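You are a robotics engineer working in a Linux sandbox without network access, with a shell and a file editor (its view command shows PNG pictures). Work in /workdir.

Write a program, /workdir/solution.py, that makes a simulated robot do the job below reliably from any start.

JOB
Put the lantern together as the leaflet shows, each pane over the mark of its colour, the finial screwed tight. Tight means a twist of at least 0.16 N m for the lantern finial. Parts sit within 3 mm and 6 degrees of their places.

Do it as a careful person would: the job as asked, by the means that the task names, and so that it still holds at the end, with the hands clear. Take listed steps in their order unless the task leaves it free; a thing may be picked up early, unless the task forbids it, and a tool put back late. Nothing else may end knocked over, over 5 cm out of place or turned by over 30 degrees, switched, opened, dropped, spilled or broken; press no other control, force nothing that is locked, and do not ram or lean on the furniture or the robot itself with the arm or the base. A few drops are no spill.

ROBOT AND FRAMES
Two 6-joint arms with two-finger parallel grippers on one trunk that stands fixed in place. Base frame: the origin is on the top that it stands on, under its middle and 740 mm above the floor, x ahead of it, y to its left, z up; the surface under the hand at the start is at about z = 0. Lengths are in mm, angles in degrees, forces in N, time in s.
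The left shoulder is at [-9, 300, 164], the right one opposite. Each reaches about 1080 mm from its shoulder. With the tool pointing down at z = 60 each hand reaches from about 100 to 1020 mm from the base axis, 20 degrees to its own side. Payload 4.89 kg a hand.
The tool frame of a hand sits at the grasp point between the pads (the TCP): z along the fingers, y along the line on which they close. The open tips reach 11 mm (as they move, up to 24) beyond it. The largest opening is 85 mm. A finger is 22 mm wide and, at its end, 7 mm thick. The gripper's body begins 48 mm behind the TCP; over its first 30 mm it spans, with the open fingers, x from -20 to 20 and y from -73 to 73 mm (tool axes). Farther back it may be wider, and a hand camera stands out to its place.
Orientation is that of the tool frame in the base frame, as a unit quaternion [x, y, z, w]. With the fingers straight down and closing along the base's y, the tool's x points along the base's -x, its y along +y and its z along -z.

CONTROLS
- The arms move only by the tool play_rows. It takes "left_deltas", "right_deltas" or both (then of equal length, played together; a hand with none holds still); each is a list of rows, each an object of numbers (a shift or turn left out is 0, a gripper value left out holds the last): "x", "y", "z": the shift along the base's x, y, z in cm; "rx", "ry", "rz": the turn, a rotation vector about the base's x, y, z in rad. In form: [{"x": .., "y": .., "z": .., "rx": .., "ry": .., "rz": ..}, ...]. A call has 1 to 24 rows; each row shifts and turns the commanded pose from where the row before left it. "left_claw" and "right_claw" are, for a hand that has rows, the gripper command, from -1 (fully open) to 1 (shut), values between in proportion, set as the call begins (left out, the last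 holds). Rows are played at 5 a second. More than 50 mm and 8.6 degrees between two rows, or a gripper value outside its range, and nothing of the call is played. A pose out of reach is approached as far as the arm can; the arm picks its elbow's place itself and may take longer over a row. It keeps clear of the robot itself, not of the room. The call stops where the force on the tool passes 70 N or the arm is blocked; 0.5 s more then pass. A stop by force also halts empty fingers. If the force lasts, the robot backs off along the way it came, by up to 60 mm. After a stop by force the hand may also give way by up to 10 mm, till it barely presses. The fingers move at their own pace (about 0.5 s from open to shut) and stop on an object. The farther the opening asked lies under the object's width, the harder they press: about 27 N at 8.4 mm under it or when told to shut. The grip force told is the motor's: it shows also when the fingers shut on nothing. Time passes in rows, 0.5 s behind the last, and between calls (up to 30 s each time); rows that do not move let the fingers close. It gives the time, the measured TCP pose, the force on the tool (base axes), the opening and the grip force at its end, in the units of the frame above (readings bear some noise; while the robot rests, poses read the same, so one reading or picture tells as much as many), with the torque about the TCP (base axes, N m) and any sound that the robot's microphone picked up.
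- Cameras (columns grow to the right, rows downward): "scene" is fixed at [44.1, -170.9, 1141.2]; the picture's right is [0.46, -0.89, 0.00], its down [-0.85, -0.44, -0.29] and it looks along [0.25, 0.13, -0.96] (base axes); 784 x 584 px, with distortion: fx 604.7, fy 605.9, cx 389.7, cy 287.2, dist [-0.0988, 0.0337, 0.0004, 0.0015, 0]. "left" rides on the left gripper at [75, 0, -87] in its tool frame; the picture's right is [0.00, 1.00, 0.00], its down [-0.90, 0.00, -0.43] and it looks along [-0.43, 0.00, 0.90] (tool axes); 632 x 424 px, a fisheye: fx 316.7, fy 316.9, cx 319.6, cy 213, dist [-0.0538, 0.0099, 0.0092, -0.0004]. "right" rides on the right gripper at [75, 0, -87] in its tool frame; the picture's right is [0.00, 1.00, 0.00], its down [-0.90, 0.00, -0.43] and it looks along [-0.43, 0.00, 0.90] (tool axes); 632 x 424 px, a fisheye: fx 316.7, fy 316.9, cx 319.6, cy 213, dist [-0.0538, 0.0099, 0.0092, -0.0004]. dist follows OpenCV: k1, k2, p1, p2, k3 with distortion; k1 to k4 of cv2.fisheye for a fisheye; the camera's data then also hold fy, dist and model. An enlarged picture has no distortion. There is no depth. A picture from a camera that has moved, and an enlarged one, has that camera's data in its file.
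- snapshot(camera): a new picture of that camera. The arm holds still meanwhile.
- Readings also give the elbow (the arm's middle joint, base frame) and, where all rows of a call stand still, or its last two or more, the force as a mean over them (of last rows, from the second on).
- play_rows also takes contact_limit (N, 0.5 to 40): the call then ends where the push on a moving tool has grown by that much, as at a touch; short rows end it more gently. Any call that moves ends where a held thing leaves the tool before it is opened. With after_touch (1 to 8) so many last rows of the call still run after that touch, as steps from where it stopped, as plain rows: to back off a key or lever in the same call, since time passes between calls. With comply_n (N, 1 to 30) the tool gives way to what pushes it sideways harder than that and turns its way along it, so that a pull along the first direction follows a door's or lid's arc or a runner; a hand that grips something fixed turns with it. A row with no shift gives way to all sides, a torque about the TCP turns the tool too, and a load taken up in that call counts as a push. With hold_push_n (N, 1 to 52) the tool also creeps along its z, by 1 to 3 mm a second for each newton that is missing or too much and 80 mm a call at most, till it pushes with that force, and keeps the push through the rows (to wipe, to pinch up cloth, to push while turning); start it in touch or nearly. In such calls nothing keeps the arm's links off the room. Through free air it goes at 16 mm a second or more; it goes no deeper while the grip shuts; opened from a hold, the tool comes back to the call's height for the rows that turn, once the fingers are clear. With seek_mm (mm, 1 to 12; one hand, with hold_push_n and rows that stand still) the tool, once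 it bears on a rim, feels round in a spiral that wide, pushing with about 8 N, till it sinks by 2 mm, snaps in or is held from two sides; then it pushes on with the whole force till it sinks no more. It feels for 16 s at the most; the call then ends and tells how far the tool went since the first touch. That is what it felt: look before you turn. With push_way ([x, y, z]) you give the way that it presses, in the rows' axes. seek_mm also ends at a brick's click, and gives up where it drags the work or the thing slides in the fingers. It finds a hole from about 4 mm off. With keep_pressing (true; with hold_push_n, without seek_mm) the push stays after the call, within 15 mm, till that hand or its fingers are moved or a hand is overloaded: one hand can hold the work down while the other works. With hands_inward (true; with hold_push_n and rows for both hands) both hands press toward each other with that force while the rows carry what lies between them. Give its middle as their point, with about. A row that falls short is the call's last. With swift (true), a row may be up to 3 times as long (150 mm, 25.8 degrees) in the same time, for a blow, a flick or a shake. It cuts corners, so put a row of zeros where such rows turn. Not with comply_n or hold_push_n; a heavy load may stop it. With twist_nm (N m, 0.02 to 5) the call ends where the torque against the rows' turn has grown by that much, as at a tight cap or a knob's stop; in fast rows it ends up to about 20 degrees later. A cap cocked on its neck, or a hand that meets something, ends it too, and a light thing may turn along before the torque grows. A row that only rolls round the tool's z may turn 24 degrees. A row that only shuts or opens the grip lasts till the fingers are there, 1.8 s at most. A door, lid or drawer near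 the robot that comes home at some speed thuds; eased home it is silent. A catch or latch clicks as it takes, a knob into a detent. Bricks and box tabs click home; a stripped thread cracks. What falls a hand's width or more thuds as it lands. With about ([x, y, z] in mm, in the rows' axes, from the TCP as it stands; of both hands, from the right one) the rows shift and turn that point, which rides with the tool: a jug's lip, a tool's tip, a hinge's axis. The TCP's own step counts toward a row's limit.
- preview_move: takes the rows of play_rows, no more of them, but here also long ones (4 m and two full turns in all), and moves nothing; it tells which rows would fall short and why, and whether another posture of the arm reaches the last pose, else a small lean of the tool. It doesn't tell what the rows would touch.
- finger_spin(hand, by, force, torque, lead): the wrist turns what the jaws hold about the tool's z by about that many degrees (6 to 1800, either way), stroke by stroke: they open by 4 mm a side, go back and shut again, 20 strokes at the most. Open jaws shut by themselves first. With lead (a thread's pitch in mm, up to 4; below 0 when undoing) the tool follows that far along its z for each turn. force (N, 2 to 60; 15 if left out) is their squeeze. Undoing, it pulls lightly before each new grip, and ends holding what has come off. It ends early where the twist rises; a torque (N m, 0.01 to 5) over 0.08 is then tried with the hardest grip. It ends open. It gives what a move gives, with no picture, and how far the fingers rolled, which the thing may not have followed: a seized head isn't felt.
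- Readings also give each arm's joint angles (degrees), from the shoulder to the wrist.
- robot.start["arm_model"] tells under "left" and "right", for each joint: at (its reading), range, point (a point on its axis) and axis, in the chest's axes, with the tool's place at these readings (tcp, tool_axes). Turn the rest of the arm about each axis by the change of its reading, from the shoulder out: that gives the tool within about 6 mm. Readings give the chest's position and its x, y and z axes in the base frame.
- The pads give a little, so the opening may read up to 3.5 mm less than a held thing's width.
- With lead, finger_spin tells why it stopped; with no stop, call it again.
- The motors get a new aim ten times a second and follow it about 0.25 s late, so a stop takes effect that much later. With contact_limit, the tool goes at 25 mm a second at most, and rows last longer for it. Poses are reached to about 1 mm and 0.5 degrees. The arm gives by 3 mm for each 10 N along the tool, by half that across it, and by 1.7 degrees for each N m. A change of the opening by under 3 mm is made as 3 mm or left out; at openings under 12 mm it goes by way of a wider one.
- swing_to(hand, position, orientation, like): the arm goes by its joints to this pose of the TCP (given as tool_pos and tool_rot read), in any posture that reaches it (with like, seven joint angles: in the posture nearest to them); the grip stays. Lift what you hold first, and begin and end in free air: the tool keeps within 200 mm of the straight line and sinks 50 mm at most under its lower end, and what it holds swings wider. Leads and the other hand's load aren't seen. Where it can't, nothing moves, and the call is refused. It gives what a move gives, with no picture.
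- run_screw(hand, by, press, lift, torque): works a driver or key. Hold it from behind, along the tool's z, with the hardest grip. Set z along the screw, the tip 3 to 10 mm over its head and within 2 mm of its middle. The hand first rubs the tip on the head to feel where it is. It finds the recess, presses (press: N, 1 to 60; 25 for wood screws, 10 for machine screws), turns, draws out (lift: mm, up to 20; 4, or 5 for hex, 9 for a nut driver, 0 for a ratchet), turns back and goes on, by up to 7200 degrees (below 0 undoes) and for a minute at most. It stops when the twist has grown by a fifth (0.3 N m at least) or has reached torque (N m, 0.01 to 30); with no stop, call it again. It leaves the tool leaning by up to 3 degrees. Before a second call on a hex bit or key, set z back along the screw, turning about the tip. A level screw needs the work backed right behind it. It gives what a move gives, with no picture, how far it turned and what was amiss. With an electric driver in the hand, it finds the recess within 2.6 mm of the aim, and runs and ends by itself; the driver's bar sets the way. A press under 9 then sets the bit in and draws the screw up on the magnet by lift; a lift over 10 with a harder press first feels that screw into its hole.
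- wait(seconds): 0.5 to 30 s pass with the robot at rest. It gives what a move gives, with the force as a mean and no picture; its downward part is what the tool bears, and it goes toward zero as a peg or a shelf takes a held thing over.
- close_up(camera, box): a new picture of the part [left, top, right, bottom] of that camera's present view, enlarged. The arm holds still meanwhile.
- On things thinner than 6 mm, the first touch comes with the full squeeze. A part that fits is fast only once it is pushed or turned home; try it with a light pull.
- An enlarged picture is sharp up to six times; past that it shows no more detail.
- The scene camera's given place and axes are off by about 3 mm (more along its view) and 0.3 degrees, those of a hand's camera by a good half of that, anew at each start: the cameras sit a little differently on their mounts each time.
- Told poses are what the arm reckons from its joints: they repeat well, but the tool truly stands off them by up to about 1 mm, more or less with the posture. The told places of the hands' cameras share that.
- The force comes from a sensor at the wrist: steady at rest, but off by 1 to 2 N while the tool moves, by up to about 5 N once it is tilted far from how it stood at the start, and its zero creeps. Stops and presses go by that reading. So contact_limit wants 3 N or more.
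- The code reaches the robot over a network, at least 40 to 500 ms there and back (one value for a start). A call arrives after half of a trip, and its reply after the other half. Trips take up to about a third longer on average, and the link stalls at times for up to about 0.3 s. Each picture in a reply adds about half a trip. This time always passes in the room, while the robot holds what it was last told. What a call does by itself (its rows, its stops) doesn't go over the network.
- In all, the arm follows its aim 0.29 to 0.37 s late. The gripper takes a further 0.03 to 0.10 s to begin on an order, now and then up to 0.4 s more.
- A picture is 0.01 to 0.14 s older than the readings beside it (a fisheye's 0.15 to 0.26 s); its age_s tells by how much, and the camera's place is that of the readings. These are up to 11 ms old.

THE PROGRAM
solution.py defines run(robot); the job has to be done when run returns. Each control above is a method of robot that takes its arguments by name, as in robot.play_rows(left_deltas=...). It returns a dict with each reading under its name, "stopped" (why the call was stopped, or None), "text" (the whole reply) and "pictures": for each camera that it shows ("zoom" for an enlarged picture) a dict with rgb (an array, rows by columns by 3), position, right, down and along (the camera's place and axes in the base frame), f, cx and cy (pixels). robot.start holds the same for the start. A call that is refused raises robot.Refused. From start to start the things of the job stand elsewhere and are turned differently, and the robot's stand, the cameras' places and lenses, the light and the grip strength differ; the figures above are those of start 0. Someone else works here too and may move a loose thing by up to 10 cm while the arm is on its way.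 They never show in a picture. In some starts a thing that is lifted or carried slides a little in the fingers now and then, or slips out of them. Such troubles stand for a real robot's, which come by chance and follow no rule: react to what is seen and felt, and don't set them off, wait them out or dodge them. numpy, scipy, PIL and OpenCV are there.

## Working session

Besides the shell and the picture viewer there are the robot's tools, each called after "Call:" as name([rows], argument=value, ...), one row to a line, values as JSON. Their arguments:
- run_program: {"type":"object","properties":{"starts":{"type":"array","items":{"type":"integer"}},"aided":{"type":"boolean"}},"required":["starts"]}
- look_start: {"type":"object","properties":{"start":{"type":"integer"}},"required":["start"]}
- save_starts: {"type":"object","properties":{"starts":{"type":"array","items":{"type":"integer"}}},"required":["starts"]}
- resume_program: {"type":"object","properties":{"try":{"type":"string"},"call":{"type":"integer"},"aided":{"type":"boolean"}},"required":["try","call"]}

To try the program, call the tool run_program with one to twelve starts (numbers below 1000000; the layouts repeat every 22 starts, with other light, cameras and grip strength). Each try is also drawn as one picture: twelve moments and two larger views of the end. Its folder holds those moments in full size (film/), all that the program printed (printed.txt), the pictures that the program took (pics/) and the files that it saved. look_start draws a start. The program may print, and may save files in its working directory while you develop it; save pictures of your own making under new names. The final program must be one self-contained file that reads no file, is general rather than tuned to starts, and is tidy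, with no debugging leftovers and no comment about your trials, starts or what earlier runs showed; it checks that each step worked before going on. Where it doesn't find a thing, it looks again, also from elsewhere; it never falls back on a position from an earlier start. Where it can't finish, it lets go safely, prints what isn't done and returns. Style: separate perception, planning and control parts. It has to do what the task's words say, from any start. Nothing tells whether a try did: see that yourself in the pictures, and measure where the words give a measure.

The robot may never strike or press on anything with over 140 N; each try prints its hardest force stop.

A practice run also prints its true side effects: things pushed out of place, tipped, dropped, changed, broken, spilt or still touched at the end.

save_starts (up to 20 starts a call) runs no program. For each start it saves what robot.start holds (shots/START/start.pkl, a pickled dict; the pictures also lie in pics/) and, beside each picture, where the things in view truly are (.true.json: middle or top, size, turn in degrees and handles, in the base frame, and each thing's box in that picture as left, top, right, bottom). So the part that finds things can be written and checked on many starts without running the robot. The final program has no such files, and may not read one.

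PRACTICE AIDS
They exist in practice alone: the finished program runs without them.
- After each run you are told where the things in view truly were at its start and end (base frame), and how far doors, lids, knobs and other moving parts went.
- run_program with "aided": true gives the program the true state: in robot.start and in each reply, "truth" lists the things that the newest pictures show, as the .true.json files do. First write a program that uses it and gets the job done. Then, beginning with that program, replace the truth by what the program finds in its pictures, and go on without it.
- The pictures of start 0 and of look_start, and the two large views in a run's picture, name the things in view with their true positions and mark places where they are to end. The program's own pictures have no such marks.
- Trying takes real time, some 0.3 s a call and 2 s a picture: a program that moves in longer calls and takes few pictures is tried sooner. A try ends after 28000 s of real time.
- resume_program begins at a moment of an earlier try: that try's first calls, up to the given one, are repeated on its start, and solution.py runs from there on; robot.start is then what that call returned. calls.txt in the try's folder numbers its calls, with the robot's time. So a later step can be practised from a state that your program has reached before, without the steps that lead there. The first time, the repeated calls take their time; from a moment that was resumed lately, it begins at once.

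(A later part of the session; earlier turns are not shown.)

View /workdir/pics/m.png

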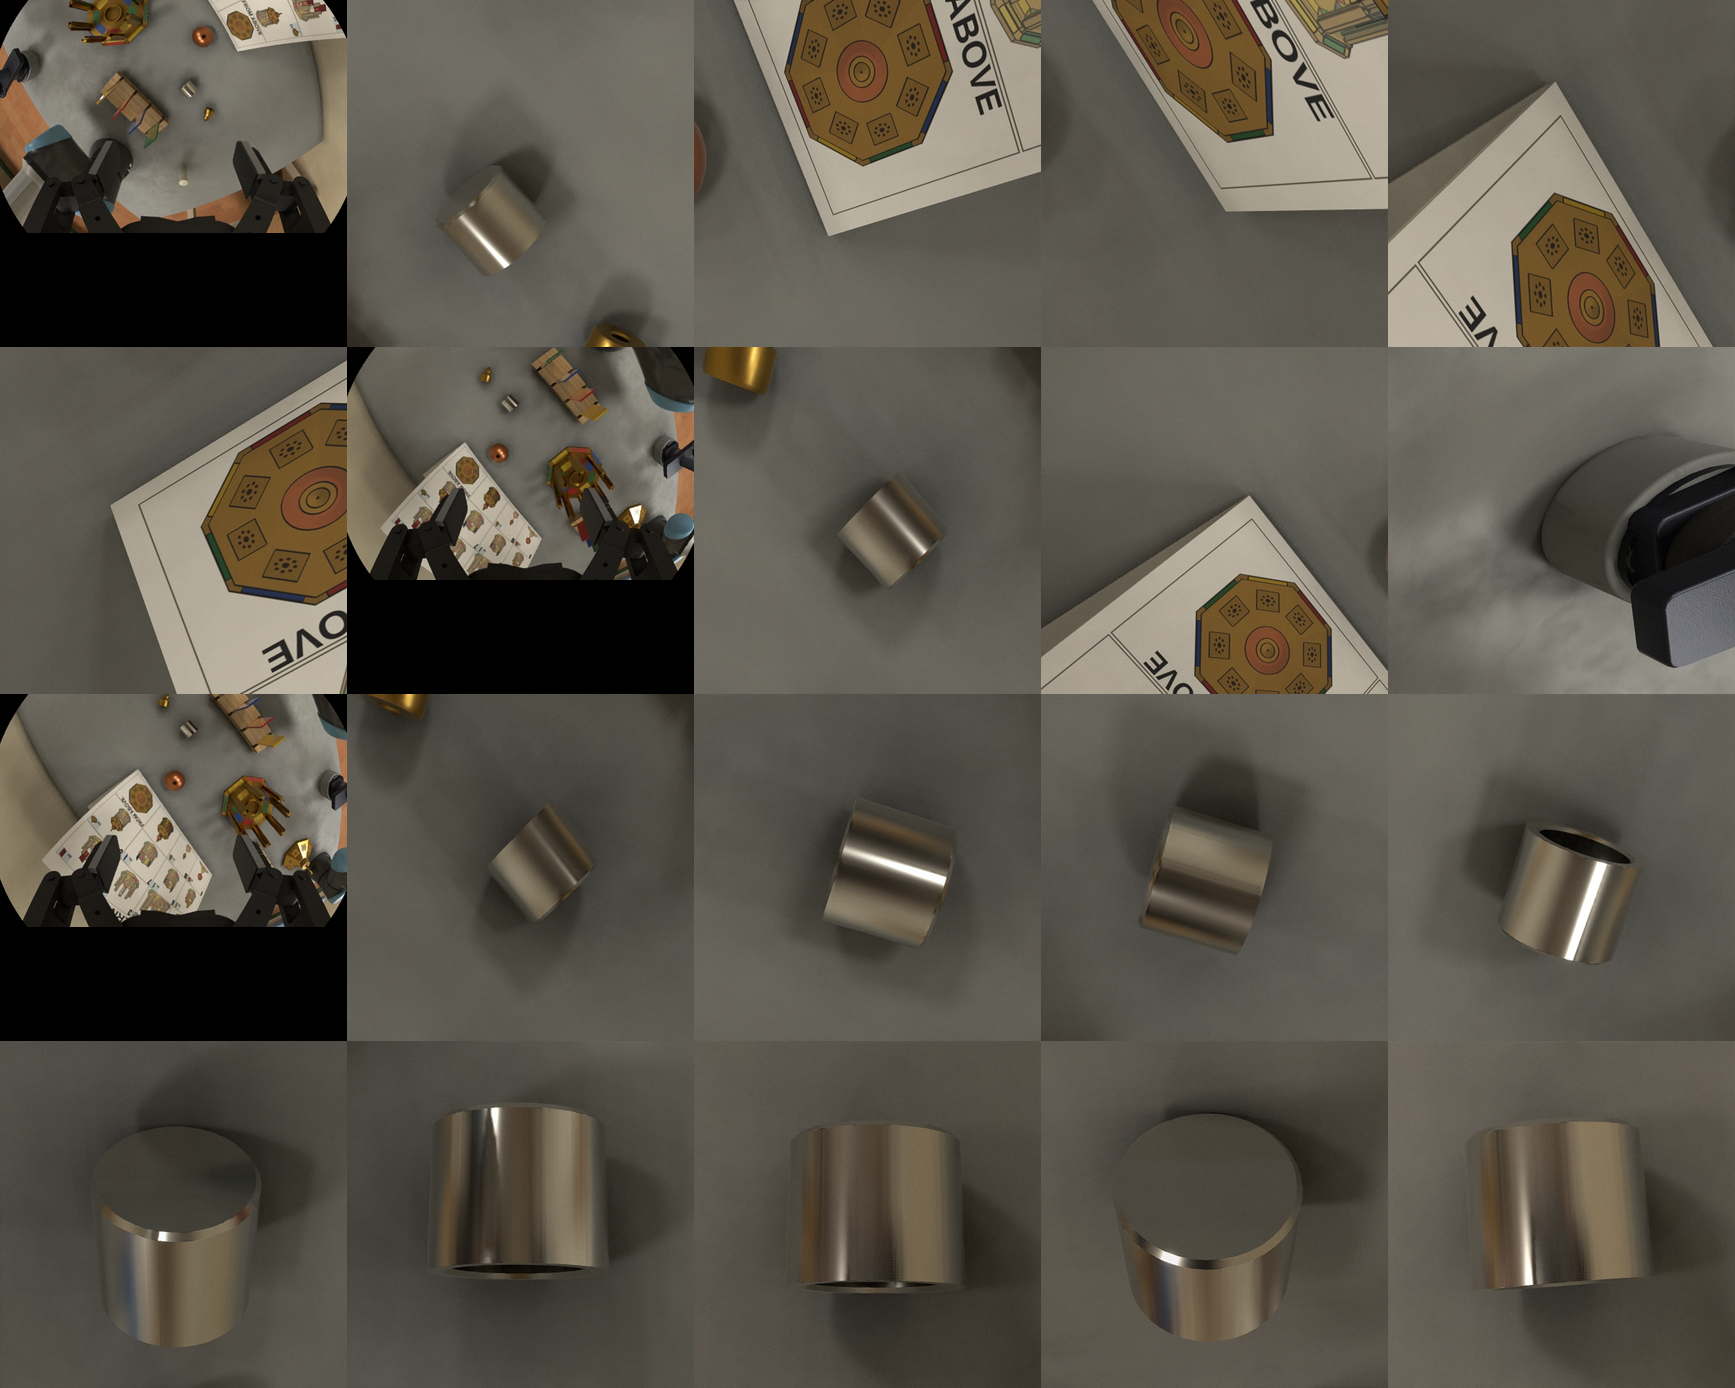

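```bash
cd /workdir && cat > dev/lg.sh <<'E'
#!/bin/bash
# compact log: dev/lg.sh run from to
awk -v a=${2:-0} -v b=${3:-99999} '/SURVEY/{f=1;next} f{n=substr($1,2)+0; if(n>=a&&n<=b)print}' runs/$1*/log.txt | grep -v "    slot\|slide off\|  search \|measure rack.*GOOD\|measure frame.*GOOD\|feel .*touched=False\|grip [0-9.]* ->" | sed -e 's/ pic[0-9]*//; s/\.0\([],]\)/\1/g; s/, /,/g; s/ cost-*[0-9]*//; s/ q\[[^]]*\]//; s/ F\[.*//' | cut -c1-150
E
chmod +x dev/lg.sh; dev/lg.sh 036_start242 357; echo ======; dev/lg.sh 036_start244
```

```text
[357] PICK red pane right at [170,40,20] tilt50 t=2116
[359]   measure red pane [170.9,39.5,19] yaw60.4 lean90.0 s0.88 p1.00 v1.00 m146 GOOD err[0.9,-0.5,-1] T(yaw-31 tilt90)
[364] PUT final=False [369,80,11] lean0
[371]     feel right touched=True off[0.1,-0.3,10]
[372]     feel right touched=True off[0,0,10]
[373]     feel right touched=True off[-0.3,0,10]
[373]   sink h7.0 red pane
[375] PICK red pane right at [370,79,57] tilt0 t=2205
[383] PUT final=True [293,-141,24] lean0
[394]     feel right touched=True off[0.4,-0.6,2.1]
[394]   sink h-0.9 red pane
[397]   confirm d[0.1,-0.2,1.2] red pane [294.7,-143.2,70.7] yaw-31.9 lean1.2 s0.93 p0.87 v0.71 m91 GOOD err[-0.3,-0.2,0.7] T(yaw-32 tilt0)
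[397] DONE red pane
[397] PICK yellow pane right at [342,220,57] tilt0 t=2323
[408] DROP yellow pane
[436] PICK yellow pane left at [229,-244,56] tilt0 t=2620
[445] PUT final=True [314,-30,24] lean0
[455]     feel left touched=True off[0.4,-0.1,2]
[455]   sink h-1.0 yellow pane
[458]   confirm d[-0.1,0.3,-0.2] yellow pane [312.2,-29.5,69.3] yaw13.5 lean0.3 s1.00 p1.00 v0.28 m63 GOOD err[-0.8,0.5,-0.7] T(yaw13 tilt0)
[458] DONE yellow pane
[458] PICK roof right at [186,239,63] tilt0 t=2774
[463]   measure roof [187.3,238.4,62.2] yaw69.3 lean0.0 s0.68 p0.99 v0.94 m350 GOOD err[1.3,-0.6,1.2] T(yaw-156 tilt0)
[470]   !_fetch Setback the fingers did not close on it
[470] PICK roof right at [187,238,62] tilt0 t=2817
[472]   measure roof [194.5,247.6,62.2] yaw51.3 lean0.0 s0.04 p0.33 v0.94 m-197 bad err[-2.5,86.6,1.2] T(yaw-157 tilt0)
[474]   !_fetch Setback it is not where it was
[474] PICK roof right at [198,160,61] tilt0 t=2825
[476]   measure roof [198,159.8,61.1] yaw23.4 lean0.0 s0.88 p1.00 v0.94 m598 GOOD err[1,-1.2,0.1] T(yaw-157 tilt0)
[482] PUT final=True [327,-90,107] lean0
[485]   measure frame [314.7,-102.1,58] yaw148.5 lean0.0 s0.00 p0.00 v0.00 m-0 bad err[-12.3,-12.1,0] T(yaw149 tilt0)
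[489]   in_hand d[-0.1,-0.3,-10.1,-0.2,0.2,-1.1] roof [326.8,-89.6,226.4] yaw12.6 lean0.3 s0.43 p0.91 v0.81 m28 bad err[0.8,0.4,-0.6] T(yaw-170 tilt0)
[492]     feel right touched=True off[-0.4,0.6,19.5]
[493]     feel right touched=True off[0.2,0.1,19.4]
[493]   sink h16.4 roof
[494]   in_hand d[-0.7,-0.2,-9.8,-0.1,1,-1.2] roof [328.6,-90.5,174] yaw12.2 lean0.9 s0.44 p0.89 v0.81 m37 bad err[1.6,0.5,-0] T(yaw-170 tilt0)
[497]     feel right touched=True off[0.3,0.2,20.9]
[498]     feel right touched=True off[-0.7,0.4,19.5]
[498]   sink h16.5 roof
[501]     feel right touched=True off[0.9,0.7,19.5]
[502]     feel right touched=True off[-0.2,-0.3,19.5]
[502]   sink h16.5 roof
[505]     feel right touched=True off[-0.7,-0.6,19.4]
[506]     feel right touched=True off[0,-0.2,19.4]
[506]   sink h16.4 roof
[509]     feel right touched=True off[-0.6,0.9,19.3]
[510]     feel right touched=True off[-0.3,0.2,19.7]
[510]   sink h16.7 roof
[513]     feel right touched=True off[0.7,-0.7,21.4]
[514]     feel right touched=True off[-0.4,1.7,19.7]
[515]     feel right touched=True off[-0.5,-0.6,19.2]
[515]   sink h16.2 roof
[518]     feel right touched=True off[0.1,0.2,18.3]
[519]     feel right touched=True off[-0.3,-0.3,18.8]
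[519]   sink h15.8 roof
[520]   in_hand d[-1.3,-0.4,-11.8,0,1.2,-0.4] roof [329.4,-90.3,171.4] yaw13.2 lean0.8 s0.42 p0.90 v0.81 m19 bad err[1.4,-0.3,-2.6] T(yaw-170 tilt1)
[523]     feel right touched=True off[-0.2,0.2,18.5]
[524]     feel right touched=True off[0.1,0.1,18.6]
[524]   sink h15.6 roof
[527]     feel right touched=True off[0.1,-0.4,21.3]
[528]     feel right touched=True off[0,0.9,19.4]
[529]     feel right touched=True off[-0.5,-0.6,19.1]
[529]   sink h16.1 roof
[532]     feel right touched=True off[-0.2,-1,19.5]
[533]     feel right touched=True off[-0.1,0.4,19.5]
[533]   sink h16.5 roof
[536]     feel right touched=True off[-0.1,1.2,21]
[537]     feel right touched=True off[0.2,-0.5,20.3]
[537]   sink h17.3 roof
[540]     feel right touched=True off[-0.2,-0.2,21.4]
[541]     feel right touched=True off[-0.1,0,21.4]
[541]   sink h18.4 roof
[544]     feel right touched=True off[-0.2,-0.6,19.3]
[545]     feel right touched=True off[0.4,0.1,19.4]
[545]   sink h16.4 roof
[546]   in_hand d[-0.6,-0.3,-11.6,0.1,0.8,-0.5] roof [329.2,-89.4,172.3] yaw13.1 lean1.1 s0.40 p0.89 v0.81 m5 bad err[1.2,-0.4,-1.7] T(yaw-170 tilt1)
[547]   !_place Setback it does not go home
[547] PUT final=False [150,160,0] lean0
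[550]   in_hand d[-0.8,-0.3,-11.8,0,0.6,-0.4] roof [150.7,160,191.2] yaw44.6 lean0.4 s0.40 p0.97 v0.82 m3 bad err[0.7,-0,-2.8] T(yaw-139 tilt1)
[555]     feel right touched=True off[-0.4,0.2,12.7]
[556]     feel right touched=True off[0,0.2,13.1]
[556]   sink h10.1 roof
[570] PICK roof right at [149,160,61] tilt0 t=3173
[574]   measure roof [150.6,159.3,60.7] yaw-93.8 lean0.1 s0.85 p1.00 v0.94 m545 GOOD err[1.6,-0.7,-0.3] T(yaw-139 tilt0)
[580] PUT final=True [328,-91,107] lean0
[583]   measure frame [316.5,-103.3,58] yaw148.6 lean0.0 s0.00 p0.00 v0.00 m-0 bad err[-10.5,-13.3,-0] T(yaw148 tilt0)
[587]   in_hand d[-1.6,-0.9,-5.4,-0.1,0.8,-1.6] roof [328.8,-92.6,232.6] yaw57.1 lean0.6 s0.67 p0.86 v0.79 m267 GOOD err[0.8,-1.6,-0.4] T(yaw-169 tilt
[591]     feel right touched=True off[-0.9,-0.3,2.9]
[591]   sink h-0.1 roof
[594]   confirm d[-0.2,-0.3,-0] roof [328.1,-91.4,167.4] yaw57.7 lean0.3 s0.83 p0.93 v0.94 m521 GOOD err[1.1,-1.4,-0.6] T(yaw-167 tilt0)
[594] DONE roof
[594] PICK dome right at [472,-249,17] tilt0 t=3278
[597]   measure dome [473.1,-248.4,16.9] yaw0.1 lean0.0 s1.00 p1.00 v1.00 m185 GOOD err[1.1,-0.4,-0.1] T(yaw-145 tilt0)
[603]   STOP play_rows stopped in row 6 (right hand): the held thing left the tool; the commanded pose is now the measured one None
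[603]   !try_to_go Setback it slipped out of the fingers
[614] PICK dome left at [270,-197,20] tilt105 t=3410
[618]   measure dome [269.1,-195.1,19.5] yaw78.8 lean142.0 s0.90 p1.00 v1.00 m137 GOOD err[1.1,0.9,0.5] T(yaw-115 tilt140)
[625] PUT final=False [170,44,20] lean70
[628]   in_hand d[-0.9,0.3,0.4,0.4,-0,0] dome [169.6,60.2,105.4] yaw89.7 lean70.3 s0.96 p0.95 v0.96 m152 GOOD err[-0.4,-0.8,0.4] T(yaw-48 tilt68)
[632]     feel left touched=True off[-0,0.1,3.1]
[632]   sink h0.1 dome
[645] PICK dome right at [169,32,19] tilt0 t=3616
[650]   measure dome [170.2,30.4,18.4] yaw145.4 lean0.6 s0.81 p0.96 v1.00 m127 GOOD err[1.2,-1.6,1.4] T(yaw-72 tilt0)
[655] PUT final=True [328,-91,182] lean0
[657]   measure roof [328.1,-91.4,167.5] yaw57.7 lean0.0 s0.88 p1.00 v0.78 m462 GOOD err[1.1,-1.4,-0.5] T(yaw-167 tilt0)
[658]   in_hand d[-0.3,-0.5,-0.9,-0.1,0.1,0] dome [328.8,-90.7,267.9] yaw58.9 lean0.3 s0.80 p0.97 v0.88 m110 GOOD err[-0.2,-1.7,0.9] T(yaw-84 tilt1)
[664]     feel right touched=True off[-0.2,0.1,16.6]
[665]     feel right touched=True off[0.2,0.1,15.6]
[666]   sink h0.5 dome
[669]   confirm d[0.6,0.4,1] dome [328.7,-91,199.9] yaw57.7 lean0.4 s0.96 p0.96 v0.86 m150 GOOD err[0.7,-1,0.9] T(yaw-86 tilt0)
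[669] DONE dome
[669] PICK finial right at [392,-432,13] tilt90 t=3803
[671]   measure finial [391.6,-431.4,12] yaw-139.3 lean90.0 s0.79 p1.00 v1.00 m90 GOOD err[0.6,-0.4,-1] T(yaw-137 tilt90)
[679] DROP finial
[690] PICK finial left at [350,-360,13] tilt90 t=3926
[695]   measure finial [349.4,-358,12.9] yaw-138.5 lean90.9 s0.77 p0.98 v1.00 m86 GOOD err[0.4,1,-0.1] T(yaw-49 tilt90)
[701] PUT final=False [170,60,13] lean90
[703]   in_hand d[1.5,-0.4,1.1,0.3,-1.4,0] finial [169.7,38.8,81.9] yaw-90.2 lean88.8 s0.88 p0.88 v0.80 m77 GOOD err[-0.3,-1.2,-1.1] T(yaw1 tilt89)
[707]     feel left touched=True off[-0.1,-0.3,1.7]
[707]   sink h-1.3 finial
[709] PICK finial left at [170,40,13] tilt40 t=4062
[711]   measure finial [170.4,41,12.1] yaw-89.9 lean90.0 s0.74 p0.99 v1.00 m75 GOOD err[0.4,0,-0.9] T(yaw0 tilt90)
[716] PUT final=False [170,40,0] lean0
[719]   in_hand d[1.6,-0.8,-0.4,-0.1,0.1,-0] finial [167.6,40.5,89.9] yaw-150.0 lean0.3 s0.85 p0.95 v0.92 m90 GOOD err[-2.4,-0.5,-0.1] T(yaw-8 tilt0)
[723]     feel left touched=True off[0.3,0.5,2.5]
[723]   sink h-0.5 finial
[725] PICK finial right at [170,40,20] tilt0 t=4137
[730]   measure finial [173.5,40.1,19.4] yaw-149.2 lean0.0 s0.76 p0.94 v0.93 m89 GOOD err[0.5,-0.9,-0.6] T(yaw-8 tilt0)
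[735] PUT final=True [328,-91,216] lean0
[737]   measure roof [328.8,-91,167.6] yaw58.5 lean0.0 s0.93 p1.00 v0.61 m402 GOOD err[1.8,-1,-0.4] T(yaw-167 tilt0)
[738]   in_hand d[1.2,-0.8,-0.2,-0,-1.4,0] finial [329.4,-92,305.3] yaw42.7 lean1.4 s0.68 p0.82 v0.78 m55 GOOD err[1.4,-0,-0.7] T(yaw-26 tilt0)
[742]     feel right touched=True off[-0.3,-0.3,2.3]
[742]   sink h-0.7 finial
[743]   spin False z248.8 rolled 900.0 T[-0.01,0.07,0] None
[744]   spin False z246.7 rolled 900.0 T[-0.08,0.07,0.02] None
[745]   STOP finger_spin the twist at the wrist rose to the torque asked for None
[745]   spin True z245.0 rolled 366.0 T[-0.04,0.13,0] the twist at the wrist rose to the torque asked for
[748]   confirm d[-1,0.2,-0.4] finial [327.9,-90.8,235.2] yaw43.5 lean1.1 s0.84 p0.93 v0.94 m110 GOOD err[0.9,-0.8,0.2] T(yaw-42 tilt0)
[748] DONE finial
[751] END t=4603
======
[74] PICK cup right at [363,-515,15] tilt0 t=202
[76]   measure cup [363.9,-516.4,14.9] yaw-1.7 lean0.0 s0.99 p1.00 v1.00 m203 GOOD err[-0.1,-0.4,-0.1] T(yaw56 tilt0)
[85] DROP cup
[96] PICK cup right at [341,-488,15] tilt0 t=327
[98]   measure cup [341.2,-488.4,14.9] yaw-2.3 lean0.4 s1.00 p1.00 v1.00 m206 GOOD err[0.2,-0.4,-0.1] T(yaw101 tilt0)
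[104] PUT final=True [285,-202,24] lean0
[107]   in_hand d[0,-0.2,-0.9,0.1,-0.2,-0] cup [284.5,-202.9,152.2] yaw36.2 lean0.5 s0.94 p0.99 v0.91 m186 GOOD err[-0.5,0.1,-0.8] T(yaw170 tilt1)
[112]     feel right touched=True off[0.4,0.1,2.3]
[112]   sink h-0.7 cup
[115]   confirm d[-0.3,0.2,-0.5] cup [284.7,-202,38.4] yaw35.9 lean0.2 s0.99 p1.00 v0.82 m171 GOOD err[-0.3,-0,-0.6] T(yaw170 tilt0)
[115] DONE cup
[115] PICK candle right at [195,-604,33] tilt15 t=414
[117]   measure candle [195.7,-604.1,33.3] yaw0.1 lean0.0 s0.95 p1.00 v1.00 m122 GOOD err[-0.3,-0.1,-0.2] T(yaw70 tilt0)
[123]   NO WAY right [-82,-32,133,86,94,-38] from [-76,-32,134,91,101,-45] other [38,-32,127,94,90,98]
[125] DROP candle
[136] PICK none
[140]   measure candle [170.3,-562.2,13.3] yaw120.8 lean89.3 s0.75 p1.00 v0.97 m89 GOOD err[-2,2,0.3] T(yaw31 tilt90)
[140]   !_fetch Setback no way to fit it is known
[140] PICK none
[144]   measure candle [171.6,-563.8,13.1] yaw120.8 lean89.3 s0.80 p1.00 v0.95 m97 GOOD err[-0.7,0.4,0.1] T(yaw31 tilt90)
[144]   !_fetch Setback no way to fit it is known
[144] PICK none
[148]   measure candle [170.7,-562.6,13.2] yaw120.8 lean89.3 s0.81 p1.00 v0.94 m111 GOOD err[-1.5,1.6,0.2] T(yaw31 tilt90)
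[148]   !_fetch Setback no way to fit it is known
[148] PICK none
[152]   measure candle [171,-562.8,13.2] yaw120.8 lean89.3 s0.78 p1.00 v0.96 m106 GOOD err[-1.3,1.4,0.2] T(yaw31 tilt90)
[152]   !_fetch Setback no way to fit it is known
[152] PICK none
[156]   measure candle [171.1,-562.9,13.2] yaw120.8 lean89.3 s0.80 p1.00 v0.94 m108 GOOD err[-1.2,1.3,0.3] T(yaw31 tilt90)
[156]   !_fetch Setback no way to fit it is known
[156] PICK none
[160]   measure candle [171.6,-563.7,13.2] yaw120.7 lean89.3 s0.80 p1.00 v0.96 m111 GOOD err[-0.7,0.4,0.2] T(yaw31 tilt90)
[160]   !_fetch Setback no way to fit it is known
[160] PICK none
[164]   measure candle [170.8,-562.6,13.3] yaw120.8 lean89.3 s0.80 p1.00 v0.94 m109 GOOD err[-1.5,1.5,0.3] T(yaw31 tilt90)
[164]   !_fetch Setback no way to fit it is known
[164] PICK none
[168]   measure candle [171.7,-563.8,13.3] yaw-58.9 lean89.3 s0.74 p1.00 v1.00 m98 GOOD err[2,-4,0.3] T(yaw31 tilt90)
[168]   !_fetch Setback no way to fit it is known
[168] PICK candle right at [172,-564,13] tilt40 t=991
[170]   measure candle [171.7,-564.3,13.2] yaw120.8 lean89.3 s0.80 p1.00 v0.92 m101 GOOD err[-0.6,-0.2,0.2] T(yaw31 tilt90)
[170]   !_fetch Setback it is not where it was
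[170] PICK none
[174]   measure candle [171.7,-564,13.2] yaw120.7 lean89.3 s0.82 p1.00 v0.94 m114 GOOD err[-0.5,0.1,0.2] T(yaw31 tilt90)
[174]   !_fetch Setback no way to fit it is known
[174] PICK none
[178]   measure candle [171,-563.1,13.2] yaw120.8 lean89.3 s0.80 p1.00 v0.94 m108 GOOD err[-1.3,1,0.3] T(yaw31 tilt90)
[178]   !_fetch Setback no way to fit it is known
[178] PICK none
[182]   measure candle [171.7,-563.8,13.2] yaw-58.9 lean89.3 s0.73 p0.96 v1.00 m94 GOOD err[2,-4,0.2] T(yaw31 tilt90)
[182]   !_fetch Setback no way to fit it is known
[182]   !fit Stuck the candle could not be fitted
[182] FAILED candle the candle could not be fitted
[182] PICK red pane right at [364,-49,56] tilt0 t=1150
[194] DROP red pane
[225] PICK red pane left at [269,-415,56] tilt0 t=1405
[234] PUT final=True [249,-152,24] lean0
[244]     feel left touched=True off[0,-0.2,4.5]
[245]     feel left touched=True off[0,0.1,4.5]
[245]   sink h1.5 red pane
[248]   confirm d[0.2,0.2,-0.3] red pane [250.3,-151.7,69.1] yaw36.1 lean0.3 s1.00 p1.00 v0.42 m92 GOOD err[0.3,0.3,-0.9] T(yaw36 tilt0)
[248] DONE red pane
[248] PICK red pane left at [204,-112,1] tilt50 t=1543
[250]   measure red pane [206.4,-111.7,0.7] yaw-151.8 lean90.2 s0.95 p1.00 v1.00 m257 GOOD err[1.4,0.3,-1.3] T(yaw118 tilt90)
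[254]     feel left touched=True off[-0.5,0.5,0.4]
[259] DROP red pane
[288] PICK red pane right at [155,-133,1] tilt50 t=1762
[290]   measure red pane [155.9,-133.4,0.8] yaw175.9 lean89.6 s0.92 p1.00 v1.00 m240 GOOD err[-0.1,-0.4,-1.2] T(yaw86 tilt90)
[296] PUT final=False [351,-3,11] lean0
[301]   in_hand d[-0.5,-4,-2.8,-3.1,1.2,0.5] red pane [350.1,-1.3,166.2] yaw-164.7 lean3.7 s0.91 p0.78 v0.98 m151 GOOD err[-0.9,0.7,-1.8] T(yaw15 tilt
[306]     feel right touched=True off[0.4,0.6,19]
[307]     feel right touched=True off[0.1,-0.1,19.1]
[307]   sink h16.1 red pane
[308]   in_hand d[-0.8,-0.1,-3.2,-0.6,1.3,0.6] red pane [350.9,-4.2,72.2] yaw-165.6 lean2.4 s0.93 p0.78 v0.98 m156 GOOD err[-1.1,-0.2,-1.8] T(yaw14 ti
[311]     feel right touched=True off[-0.1,-0.4,18.8]
[312]     feel right touched=True off[-0.1,0.1,18.8]
[312]   sink h15.8 red pane
[315]     feel right touched=True off[0,0.3,19]
[316]     feel right touched=True off[0,0,19]
[316]   sink h16.0 red pane
[319]     feel right touched=True off[-0.9,0.3,18.8]
[320]     feel right touched=True off[0,-0.1,18.8]
[320]   sink h15.8 red pane
[323]     feel right touched=True off[0.1,0.4,18.8]
[324]     feel right touched=True off[0,-0.1,18.8]
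[324]   sink h15.8 red pane
[327]     feel right touched=True off[-0.1,-0.3,18.7]
[328]     feel right touched=True off[0,0,18.7]
[328]   sink h15.7 red pane
[331]     feel right touched=True off[0,-0.7,19]
[332]     feel right touched=True off[0,0,19]
[332]   sink h16.0 red pane
[333]   in_hand d[-0.3,5.1,-3.3,3.6,1.1,0.7] red pane [350.6,-4.1,72.2] yaw-165.6 lean4.2 s0.93 p0.88 v0.98 m177 GOOD err[-1.4,-0.1,-1.8] T(yaw14 tilt
[336]     feel right touched=True off[-0,0.1,18.9]
[337]     feel right touched=True off[0.1,0,18.8]
[337]   sink h15.8 red pane
[340]     feel right touched=True off[-0.5,0.1,18.8]
[341]     feel right touched=True off[0.1,0,18.8]
[341]   sink h15.8 red pane
[344]     feel right touched=True off[0.1,-0.2,18.5]
[345]     feel right touched=True off[-0.1,0,18.5]
[345]   sink h15.5 red pane
[348]     feel right touched=True off[0.3,0.2,18.9]
[349]     feel right touched=True off[0,-0.1,18.8]
[349]   sink h15.8 red pane
[352]     feel right touched=True off[-0.6,0.1,18.8]
[353]     feel right touched=True off[0.1,0,18.8]
[353]   sink h15.8 red pane
[356]     feel right touched=True off[0.8,0.4,18.8]
[357]     feel right touched=True off[0,0,18.8]
[357]   sink h15.8 red pane
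[358]   in_hand d[0.2,10.5,-8.4,6.6,0.4,0.5] red pane [350.9,-2,66.7] yaw-165.7 lean2.9 s0.64 p0.94 v0.99 m85 GOOD err[-1.1,0,-6.3] T(yaw15 tilt176)
[360] PICK red pane right at [350,-3,56] tilt0 t=2051
[363]   !_fetch Setback it is not where it was
[374] PICK red pane right at [351,-3,56] tilt0 t=2113
[377]   !_fetch Setback it is not where it was
[412] PICK none
[416]   measure red pane [301.1,-231.7,18.7] yaw-54.3 lean82.0 s0.56 p0.36 v0.40 m16 bad err[51.1,-79.7,-51.3] T(yaw36 tilt0)
[421]   measure red pane [296.1,-225.8,18.7] yaw-53.5 lean82.0 s0.56 p0.67 v0.29 m14 GOOD err[46.1,-73.8,-51.3] T(yaw36 tilt0)
[421]   !_fetch Setback no way to fit it is known
[421] PICK none
[425]   measure red pane [296.2,-225.8,18.7] yaw-53.4 lean82.0 s0.54 p0.67 v0.29 m12 GOOD err[46.2,-73.8,-51.3] T(yaw36 tilt0)
[425]   !_fetch Setback no way to fit it is known
[425] PICK none
[429]   measure red pane [296.1,-226.1,18.7] yaw-53.4 lean82.0 s0.56 p0.67 v0.29 m14 GOOD err[46.1,-74.1,-51.3] T(yaw36 tilt0)
[429]   !_fetch Setback no way to fit it is known
[429] PICK none
[433]   measure red pane [286.3,-213.2,18.7] yaw-53.6 lean82.0 s0.37 p0.60 v0.35 m-3 bad err[36.3,-61.2,-51.3] T(yaw36 tilt0)
[438]   measure red pane [301.4,-231.3,18.7] yaw-54.7 lean82.0 s0.58 p0.41 v0.40 m19 GOOD err[51.4,-79.3,-51.3] T(yaw36 tilt0)
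[438]   !_fetch Setback no way to fit it is known
[438] PICK none
[442]   measure red pane [299.9,-230.6,18.7] yaw-54.6 lean82.0 s0.69 p0.57 v0.36 m35 GOOD err[49.9,-78.6,-51.3] T(yaw36 tilt0)
[442]   !_fetch Setback no way to fit it is known
[442] PICK none
[446]   measure red pane [299.2,-239.3,45.9] yaw123.6 lean0.0 s0.52 p0.20 v0.79 m10 bad err[49.2,-87.3,-24.1] T(yaw36 tilt0)
[452]   measure red pane [306.8,-224.2,18.7] yaw-54.1 lean82.0 s0.52 p0.39 v0.23 m7 bad err[56.8,-72.2,-51.3] T(yaw36 tilt0)
[455]   measure red pane [301.3,-233,18.7] yaw-54.9 lean82.0 s0.56 p0.28 v0.53 m14 bad err[51.3,-81,-51.3] T(yaw36 tilt0)
[460]   measure red pane [301.4,-225,18.7] yaw-56.0 lean82.0 s0.46 p0.76 v0.51 m10 bad err[51.4,-73,-51.3] T(yaw36 tilt0)
[463]   !_fetch Setback no way to fit it is known
[463] PICK none
[467]   measure red pane [299.8,-230.5,18.7] yaw-54.3 lean82.0 s0.67 p0.55 v0.37 m32 GOOD err[49.8,-78.5,-51.3] T(yaw36 tilt0)
[467]   !_fetch Setback no way to fit it is known
[467] PICK none
[471]   measure red pane [299.3,-239.6,45.9] yaw125.6 lean0.0 s0.36 p0.17 v0.70 m-3 bad err[49.3,-87.6,-24.1] T(yaw36 tilt0)
[477]   measure red pane [306.7,-224.5,18.7] yaw-54.0 lean82.0 s0.53 p0.36 v0.23 m8 bad err[56.7,-72.5,-51.3] T(yaw36 tilt0)
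[480]   measure red pane [306.2,-229.2,18.7] yaw-54.7 lean82.0 s0.61 p0.26 v0.48 m16 bad err[56.2,-77.2,-51.3] T(yaw36 tilt0)
[485]   measure red pane [303.6,-223.3,18.7] yaw-55.9 lean82.0 s0.38 p0.71 v0.47 m-2 bad err[53.6,-71.3,-51.3] T(yaw36 tilt0)
[488]   !_fetch Setback no way to fit it is known
[488] PICK none
[492]   measure red pane [299.9,-230.5,18.7] yaw-54.5 lean82.0 s0.67 p0.55 v0.37 m32 GOOD err[49.9,-78.5,-51.3] T(yaw36 tilt0)
[492]   !_fetch Setback no way to fit it is known
[492]   !fit Stuck the red pane could not be fitted
[492] FAILED red pane the red pane could not be fitted
[492] PICK yellow pane right at [327,90,56] tilt0 t=3097
[503] DROP yellow pane
[536] PICK yellow pane left at [273,-367,56] tilt0 t=3331
[545] PUT final=True [225,-192,24] lean0
[555]   sink h-1.2 yellow pane
[558]   confirm d[0.4,-0.1,-0.3] yellow pane [225.8,-192.4,69.1] yaw81.2 lean0.1 s1.00 p0.99 v0.29 m63 GOOD err[0.8,0.6,-0.9] T(yaw81 tilt0)
[558] DONE yellow pane
[558] PICK roof right at [187,151,60] tilt0 t=3469
[563]   measure roof [185.2,150.5,60.7] yaw44.7 lean0.0 s0.89 p0.95 v0.94 m586 GOOD err[-0.8,-0.5,-0.3] T(yaw0 tilt0)
[569] PUT final=True [287,-202,107] lean0
[572]   measure frame [274.7,-213.9,57.9] yaw36.1 lean0.0 s0.00 p0.00 v0.00 m-0 bad err[-11.3,-11.9,-0.1] T(yaw-144 tilt0)
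[576]   in_hand d[0.4,-0.6,-0.1,0.2,-0.2,0] roof [286.4,-202.8,237.9] yaw-8.8 lean0.6 s0.81 p0.92 v0.79 m429 GOOD err[-1.6,-0.8,-0.1] T(yaw-54 tilt0)
[580]     feel right touched=True off[0.3,-0,3.1]
[580]   sink h0.1 roof
[583]   confirm d[-0.3,0.2,-0.1] roof [285,-201.8,167.3] yaw-9.1 lean0.2 s0.80 p0.87 v0.94 m460 GOOD err[-1,0.2,-0.7] T(yaw-54 tilt0)
[583] DONE roof
[583] PICK dome right at [385,-743,17] tilt0 t=3557
[586]   measure dome [386.2,-745.8,17.1] yaw-1.0 lean0.0 s0.96 p1.00 v1.00 m165 GOOD err[-0.8,-0.8,0.1] T(yaw-25 tilt0)
[594] DROP dome
[606] PICK dome right at [378,-738,18] tilt0 t=3672
[609]   measure dome [377.6,-738.5,18.1] yaw-5.3 lean0.5 s0.88 p1.00 v1.00 m152 GOOD err[-0.4,-0.5,1.1] T(yaw-14 tilt0)
[614] PUT final=True [285,-202,182] lean0
[617]   measure roof [285.2,-201.9,167.4] yaw-9.2 lean0.0 s0.87 p1.00 v0.78 m482 GOOD err[-0.8,0.1,-0.6] T(yaw-54 tilt0)
[618]   in_hand d[0.9,-0.2,-0.1,0.1,-0.1,-0] dome [285.5,-202.8,268.9] yaw-129.2 lean0.3 s0.82 p0.96 v0.90 m119 GOOD err[-1.5,-1.8,0.9] T(yaw13 tilt1)
[624]     feel right touched=True off[-0.3,-0.3,15.9]
[625]     feel right touched=True off[0.3,0.2,4.2]
[625]   sink h1.2 dome
[628]   confirm d[0.4,0.3,0.8] dome [285.5,-201.6,199.7] yaw-129.1 lean0.4 s0.99 p0.92 v0.87 m151 GOOD err[-1.5,-0.6,0.7] T(yaw14 tilt0)
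[628] DONE dome
[628] PICK finial right at [370,-598,13] tilt50 t=3799
[630]   measure finial [371.9,-599.8,12.5] yaw-154.4 lean90.0 s0.77 p0.94 v0.90 m91 GOOD err[0.9,-0.8,-0.5] T(yaw-151 tilt90)
[638] DROP finial
[649] PICK finial right at [349,-626,10] tilt105 t=3910
[651]   measure finial [349.3,-626.3,9.1] yaw-153.1 lean116.1 s0.79 p0.98 v1.00 m81 GOOD err[0.3,-0.3,-0.9] T(yaw175 tilt116)
[656] PUT final=False [200,-3,13] lean90
[659]   in_hand d[-0.8,-0.2,-0.8,0,0.3,0] finial [190,-19.2,83.2] yaw-120.0 lean90.3 s0.95 p0.89 v0.82 m93 GOOD err[-0,-0.2,-2.8] T(yaw153 tilt91)
[663]     feel right touched=True off[0.2,-0.4,1.9]
[663]   sink h-1.1 finial
[665] PICK finial left at [190,-20,13] tilt40 t=4030
[670]   measure finial [192.5,-19.8,12.2] yaw-119.7 lean90.0 s0.74 p1.00 v1.00 m74 GOOD err[1.5,0.2,-0.8] T(yaw150 tilt90)
[675] PUT final=False [190,-20,0] lean0
[678]   in_hand d[2,-0.3,-0.3,-0.3,-0.7,0.1] finial [191.2,-18.6,89.2] yaw45.1 lean0.7 s0.86 p0.95 v0.90 m91 GOOD err[2.2,1.4,-0.8] T(yaw-120 tilt0)
[682]     feel left touched=True off[-0.6,0,1.7]
[682]   sink h-1.3 finial
[684] PICK finial right at [190,-20,20] tilt0 t=4115
[689]   measure finial [186.7,-21.8,19.5] yaw41.9 lean0.0 s0.82 p0.93 v0.94 m104 GOOD err[-1.3,-0.8,-0.5] T(yaw-119 tilt0)
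[694] PUT final=True [285,-202,216] lean0
[696]   measure roof [285,-201.3,167.4] yaw-9.1 lean0.0 s0.95 p1.00 v0.66 m456 GOOD err[-1,0.7,-0.6] T(yaw-54 tilt0)
[697]   in_hand d[-0.9,-0,-0.5,-0.1,1.4,0] finial [285.8,-202.1,304.6] yaw-144.1 lean1.2 s0.77 p0.77 v0.79 m71 GOOD err[-0.2,-0.1,-0.4] T(yaw-140 tilt
[701]     feel right touched=True off[0.5,0,2.6]
[701]   sink h-0.4 finial
[702]   spin False z246.0 rolled 900.0 T[-0.09,-0.1,0.02] None
[703]   spin False z243.2 rolled 900.0 T[-0.12,-0.13,0.01] None
[704]   STOP finger_spin the twist at the wrist rose to the torque asked for None
[704]   spin True z243.0 rolled 374.0 T[-0.06,-0.17,0.01] the twist at the wrist rose to the torque asked for
[707]   confirm d[0.4,-0.8,-0.2] finial [285.5,-202.1,235.2] yaw-144.1 lean1.2 s0.87 p0.80 v0.94 m103 GOOD err[-0.5,-0.1,0.2] T(yaw-154 tilt0)
[707] DONE finial
[710] END t=4574
```

```bash
cd /workdir && sed -i 's/feel .\*touched=False/feel \\|spin \\|STOP finger\\|confirm.*GOOD/' dev/lg.sh && for s in 246 248 250; do echo "===== $s"; dev/lg.sh 036_start$s | grep -v "measure.*GOOD err\[-\?[01][^,]*,-\?[01][^,]*,-\?[01]\|in_hand.*GOOD err\[-\?[01][^,]*,-\?[01][^,]*,-\?[012]\|sink h-\|sink h[01]\.\|DONE\|measure frame" | cut -c1-135; done
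```

```text
===== 246
[61] PICK cup right at [188,-581,15] tilt15 t=186
[71] DROP cup
[108] PICK cup left at [228,-507,18] tilt45 t=589
[117] PUT final=False [530,240,0] lean0
[127] PICK cup left at [530,240,15] tilt0 t=687
[134] PUT final=True [305,-139,24] lean0
[147] PICK candle left at [197,-360,33] tilt0 t=766
[156]   NO WAY left [76,39,59,97,90,53] from [70,43,53,96,90,44] other [48,-20,56,35,90,87]
[158] DROP candle
[173] PICK candle left at [197,-360,35] tilt0 t=895
[183] PUT final=True [304,-140,29] lean0
[196] PICK red pane right at [282,13,56] tilt0 t=995
[210] DROP red pane
[239] PICK red pane right at [325,-355,57] tilt0 t=1225
[247] PUT final=True [357,-172,24] lean0
[260] PICK red pane left at [221,-12,2] tilt90 t=1360
[271] DROP red pane
[300] PICK red pane right at [219,-2,2] tilt50 t=1570
[304]   measure red pane [219.2,-2.6,1.4] yaw130.9 lean90.1 s0.92 p1.00 v1.00 m245 GOOD err[2.2,-0.6,-0.6] T(yaw-139 tilt90)
[310] PUT final=False [282,14,11] lean0
[321] PICK red pane right at [284,14,56] tilt0 t=1688
[329] PUT final=True [253,-106,24] lean0
[343] PICK yellow pane right at [303,-313,57] tilt0 t=1794
[354] DROP yellow pane
[435] PICK yellow pane right at [300,158,56] tilt0 t=3145
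[445] PUT final=True [366,-126,24] lean0
[463] PICK roof right at [355,335,61] tilt0 t=3313
[471] PUT final=True [306,-140,107] lean0
[485] PICK dome right at [473,-646,17] tilt0 t=3399
[488]   measure dome [465.4,-650.7,25.8] yaw-2.7 lean70.0 s0.23 p0.00 v1.00 m-3 bad err[-35.6,83.3,8.8] T(yaw53 tilt0)
[490]   !_fetch Setback it is not where it was
[490] PICK dome right at [502,-733,17] tilt0 t=3415
[497] PUT final=True [306,-139,182] lean0
[510] PICK finial right at [259,-634,13] tilt50 t=3498
[521] DROP finial
[531] PICK finial right at [282,-612,10] tilt90 t=3644
[538] PUT final=False [520,257,13] lean90
[548] PICK finial left at [510,240,13] tilt50 t=3767
[558] PUT final=False [510,240,0] lean0
[566] PICK finial right at [510,240,20] tilt0 t=3849
[575] PUT final=True [306,-139,216] lean0
[590] END t=4370
===== 248
[65] PICK cup right at [414,-195,15] tilt0 t=174
[75] DROP cup
[108] PICK cup left at [510,-217,17] tilt50 t=470
[112]   measure cup [513.1,-214.5,16.7] yaw43.8 lean89.2 s0.75 p0.97 v1.00 m73 GOOD err[2.1,1.5,-1.3] T(yaw133 tilt91)
[112]   !_fetch Setback it is not where it was
[112] PICK cup right at [513,-215,17] tilt40 t=524
[116]   !_fetch Setback it is not where it was
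[116] PICK cup left at [510,-217,16] tilt50 t=570
[124] PUT final=False [430,-100,0] lean0
[126]   in_hand d[-1.8,-0.5,-5.2,0,5,-0] cup [430.9,-99.9,79.8] yaw150.1 lean4.9 s0.56 p1.00 v0.97 m59 GOOD err[-0.1,0.1,-8.2] T(yaw28 
[132] PICK cup left at [430,-100,15] tilt0 t=638
[134]   !_fetch Setback it is not where it was
[134] PICK cup right at [429,-99,15] tilt135 t=663
[143] PUT final=False [438,-113,18] lean90
[151] PICK cup right at [430,-100,18] tilt50 t=770
[160] PUT final=False [430,-100,0] lean0
[168] PICK cup left at [430,-100,15] tilt0 t=833
[177] PUT final=True [313,198,24] lean0
[189] PICK candle left at [166,-269,33] tilt0 t=904
[199]   NO WAY left [76,37,71,111,90,-5] from [70,30,79,110,90,-11] other [61,-20,56,36,90,-2]
[201] DROP candle
[215] PICK candle left at [167,-270,35] tilt0 t=1032
[223] PUT final=True [314,198,29] lean0
[236] PICK red pane left at [249,20,56] tilt0 t=1116
[247] DROP red pane
[278] PICK red pane left at [396,339,57] tilt0 t=1396
[286] PUT final=True [321,136,24] lean0
[299] PICK red pane left at [203,-84,20] tilt40 t=1515
[313] DROP red pane
[345] PICK red pane left at [195,-82,20] tilt40 t=1774
[356] PUT final=False [250,20,11] lean0
[365]   sink h2.7 red pane
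[367] PICK red pane left at [249,20,57] tilt0 t=1893
[374] PUT final=True [307,260,24] lean0
[381]   sink h91.5 red pane
[385]   sink h91.4 red pane
[389]   sink h91.4 red pane
[393]   sink h91.4 red pane
[397]   sink h91.5 red pane
[401]   sink h91.5 red pane
[405]   sink h91.4 red pane
[409]   sink h91.3 red pane
[413]   sink h91.4 red pane
[417]   sink h91.4 red pane
[421]   sink h91.5 red pane
[425]   sink h91.4 red pane
[429]   sink h91.3 red pane
[430]   !_place Setback it does not go home
[430] PUT final=False [249,20,11] lean0
[449] PICK red pane left at [255,24,56] tilt0 t=2149
[457] PUT final=True [307,260,24] lean0
[470] PICK yellow pane left at [222,59,56] tilt0 t=2253
[481] DROP yellow pane
[510] PICK yellow pane left at [374,481,57] tilt0 t=2491
[518]   STOP play_rows stopped in row 5 (left hand): the held thing left the tool; the commanded pose is now the measured one None
[518]   !slide Setback it slipped out of the fingers
[518]   !_fetch Setback it slipped out of the fingers
[526] PICK yellow pane left at [375,481,57] tilt0 t=2581
[533] PUT final=True [362,159,24] lean0
[549] PICK roof left at [306,672,61] tilt0 t=2699
[558] PUT final=True [314,198,107] lean0
[571] PICK dome left at [334,-322,17] tilt0 t=2787
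[581]   STOP play_rows stopped in row 7 (left hand): the held thing left the tool; the commanded pose is now the measured one None
[581]   !slide Setback it slipped out of the fingers
[581]   !_fetch Setback it slipped out of the fingers
[592] PICK dome left at [303,-487,18] tilt15 t=2913
[601] PUT final=True [313,198,182] lean0
[615] PICK finial right at [494,-7,13] tilt50 t=3072
[626] DROP finial
[643] PICK finial right at [506,-68,13] tilt90 t=3223
[650] PUT final=False [450,-60,13] lean90
[658] PICK finial right at [470,-60,13] tilt45 t=3335
[665] PUT final=False [470,-60,0] lean0
[667]   in_hand d[1.2,-0.7,0.4,0.4,2,-0.2] finial [471,-62.1,90.2] yaw-30.0 lean2.2 s0.90 p0.93 v0.90 m94 GOOD err[2,-2.1,-0.8] T(yaw13
[673] PICK finial left at [470,-60,20] tilt0 t=3397
[683] PUT final=True [314,197,216] lean0
[687]   in_hand d[1.1,0.4,-1.3,-0.1,-1.1,-0] finial [314.2,196.7,304.5] yaw-39.5 lean1.2 s0.76 p0.70 v0.76 m60 GOOD err[2.2,-0.3,-1.5] 
[699] END t=3910
===== 250
[66] PICK cup left at [128,-305,15] tilt15 t=187
[78] DROP cup
[159] PICK cup left at [201,-280,17] tilt50 t=974
[163]   !_fetch Setback it is not where it was
[163] PICK cup left at [201,-281,17] tilt90 t=1027
[165]   measure cup [209.4,-281.8,16.9] yaw71.1 lean87.6 s0.42 p0.83 v1.00 m3 bad err[8.4,-1.8,-1.1] T(yaw-113 tilt92)
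[171]   measure cup [208.3,-281.4,16.9] yaw-108.4 lean87.6 s0.48 p0.95 v1.00 m12 bad err[7.3,-1.4,-1.1] T(yaw-113 tilt92)
[178]   !_fetch Setback it is not where it was
[178] PICK cup left at [200,-281,16] tilt50 t=1079
[181]   !_fetch Setback it is not where it was
[181] PICK cup left at [202,-281,16] tilt90 t=1109
[183]   measure cup [201.1,-281.5,15.8] yaw162.9 lean87.6 s0.48 p0.96 v1.00 m23 bad err[0.1,-1.5,-2.2] T(yaw-113 tilt92)
[189]   measure cup [208.5,-281.4,16.2] yaw-108.7 lean87.6 s0.45 p0.97 v1.00 m8 bad err[7.5,-1.4,-1.8] T(yaw-113 tilt92)
[196]   measure cup [200.5,-281,16] yaw162.5 lean87.6 s0.53 p0.97 v1.00 m25 GOOD err[-0.5,-1,-2] T(yaw-113 tilt92)
[196]   !_fetch Setback it is not where it was
[196] PICK cup left at [200,-281,16] tilt50 t=1161
[199]   measure cup [202.7,-281.6,16] yaw162.8 lean87.6 s0.55 p0.99 v1.00 m53 GOOD err[1.7,-1.6,-2] T(yaw-113 tilt92)
[205] PUT final=False [390,80,0] lean0
[208]   in_hand d[1.4,1.1,-5.5,-0.1,-2,0.1] cup [388.6,80.1,78.9] yaw120.2 lean1.7 s0.50 p1.00 v0.96 m32 bad err[-2.4,2.1,-7.1] T(yaw13
[214] PICK cup left at [390,80,15] tilt0 t=1242
[216]   !_fetch Setback it is not where it was
[216] PICK cup right at [390,77,15] tilt135 t=1263
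[226] PUT final=False [390,95,18] lean90
[234] PICK cup left at [390,80,18] tilt50 t=1382
[243] PUT final=False [390,80,0] lean0
[252] PICK cup left at [390,80,15] tilt0 t=1456
[259] PUT final=True [279,-77,24] lean0
[271] PICK candle left at [385,-207,33] tilt0 t=1523
[282] DROP candle
[295] PICK candle right at [356,-181,13] tilt50 t=1640
[298]   measure candle [358.6,-180.7,12.8] yaw13.0 lean89.3 s0.77 p1.00 v1.00 m100 GOOD err[2,1.9,-0.1] T(yaw103 tilt90)
[304] PUT final=False [450,-300,0] lean0
[314] PICK candle right at [450,-300,33] tilt0 t=1745
[322] PUT final=True [279,-79,30] lean0
[335] PICK red pane left at [254,131,57] tilt0 t=1823
[345] DROP red pane
[384] PICK red pane right at [274,-250,57] tilt0 t=2231
[392] PUT final=True [341,-85,24] lean0
[405] PICK red pane right at [324,105,34] tilt50 t=2364
[418] DROP red pane
[444] PICK red pane left at [298,70,1] tilt50 t=2634
[453] PUT final=False [254,131,11] lean0
[464] PICK red pane left at [253,131,57] tilt0 t=2776
[467]   !_fetch Setback it is not where it was
[474] PICK red pane left at [254,131,56] tilt0 t=2821
[476]   !_fetch Setback it is not where it was
[483] PICK red pane left at [253,131,56] tilt0 t=2858
[485]   !_fetch Setback it is not where it was
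[492] PICK red pane left at [253,131,56] tilt0 t=2903
[494]   !_fetch Setback it is not where it was
[501] PICK red pane left at [253,131,56] tilt0 t=2942
[503]   !_fetch Setback it is not where it was
[510] PICK red pane left at [253,131,56] tilt0 t=2980
[512]   !_fetch Setback it is not where it was
[519] PICK red pane left at [253,131,56] tilt0 t=3017
[521]   !_fetch Setback it is not where it was
[528] PICK red pane left at [254,131,56] tilt0 t=3053
[530]   !_fetch Setback it is not where it was
[537] PICK red pane left at [254,131,57] tilt0 t=3087
[539]   !_fetch Setback it is not where it was
[546] PICK red pane left at [254,131,56] tilt0 t=3122
[548]   !_fetch Setback it is not where it was
[555] PICK red pane left at [254,131,56] tilt0 t=3155
[557]   !_fetch Setback it is not where it was
[557]   !fit Stuck the red pane could not be fitted
[557] FAILED red pane the red pane could not be fitted
[557] PICK yellow pane right at [275,-202,57] tilt0 t=3162
[568] DROP yellow pane
[593] PICK yellow pane left at [290,270,56] tilt0 t=3411
[600] PUT final=True [328,-39,24] lean0
[613] PICK roof left at [422,418,62] tilt0 t=3542
[622] PUT final=True [280,-78,107] lean0
[636] PICK dome right at [478,-441,17] tilt0 t=3628
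[646] DROP dome
[658] PICK dome right at [443,-448,25] tilt30 t=3724
[666] PUT final=True [279,-79,182] lean0
[681] PICK finial right at [309,-513,13] tilt45 t=3862
[688]   STOP play_rows stopped in row 7 (right hand): the held thing left the tool; the commanded pose is now the measured one None
[688]   !slide Setback it slipped out of the fingers
[688]   !_fetch Setback it slipped out of the fingers
[698] PICK finial right at [339,-490,10] tilt120 t=3956
[705] PUT final=False [460,-317,13] lean90
[714] PICK finial right at [450,-300,13] tilt50 t=4074
[722] PUT final=False [450,-300,0] lean0
[724]   in_hand d[1.7,-0.4,-2.3,-0.1,-1.2,-0] finial [449.5,-299.5,87.3] yaw164.7 lean1.1 s0.45 p0.92 v0.90 m13 bad err[-0.5,0.5,-0.7] 
[729]   sink h2.3 finial
[731] PICK finial right at [450,-300,20] tilt0 t=4144
[738] PUT final=True [276,-77,215] lean0
[753] END t=4630
```

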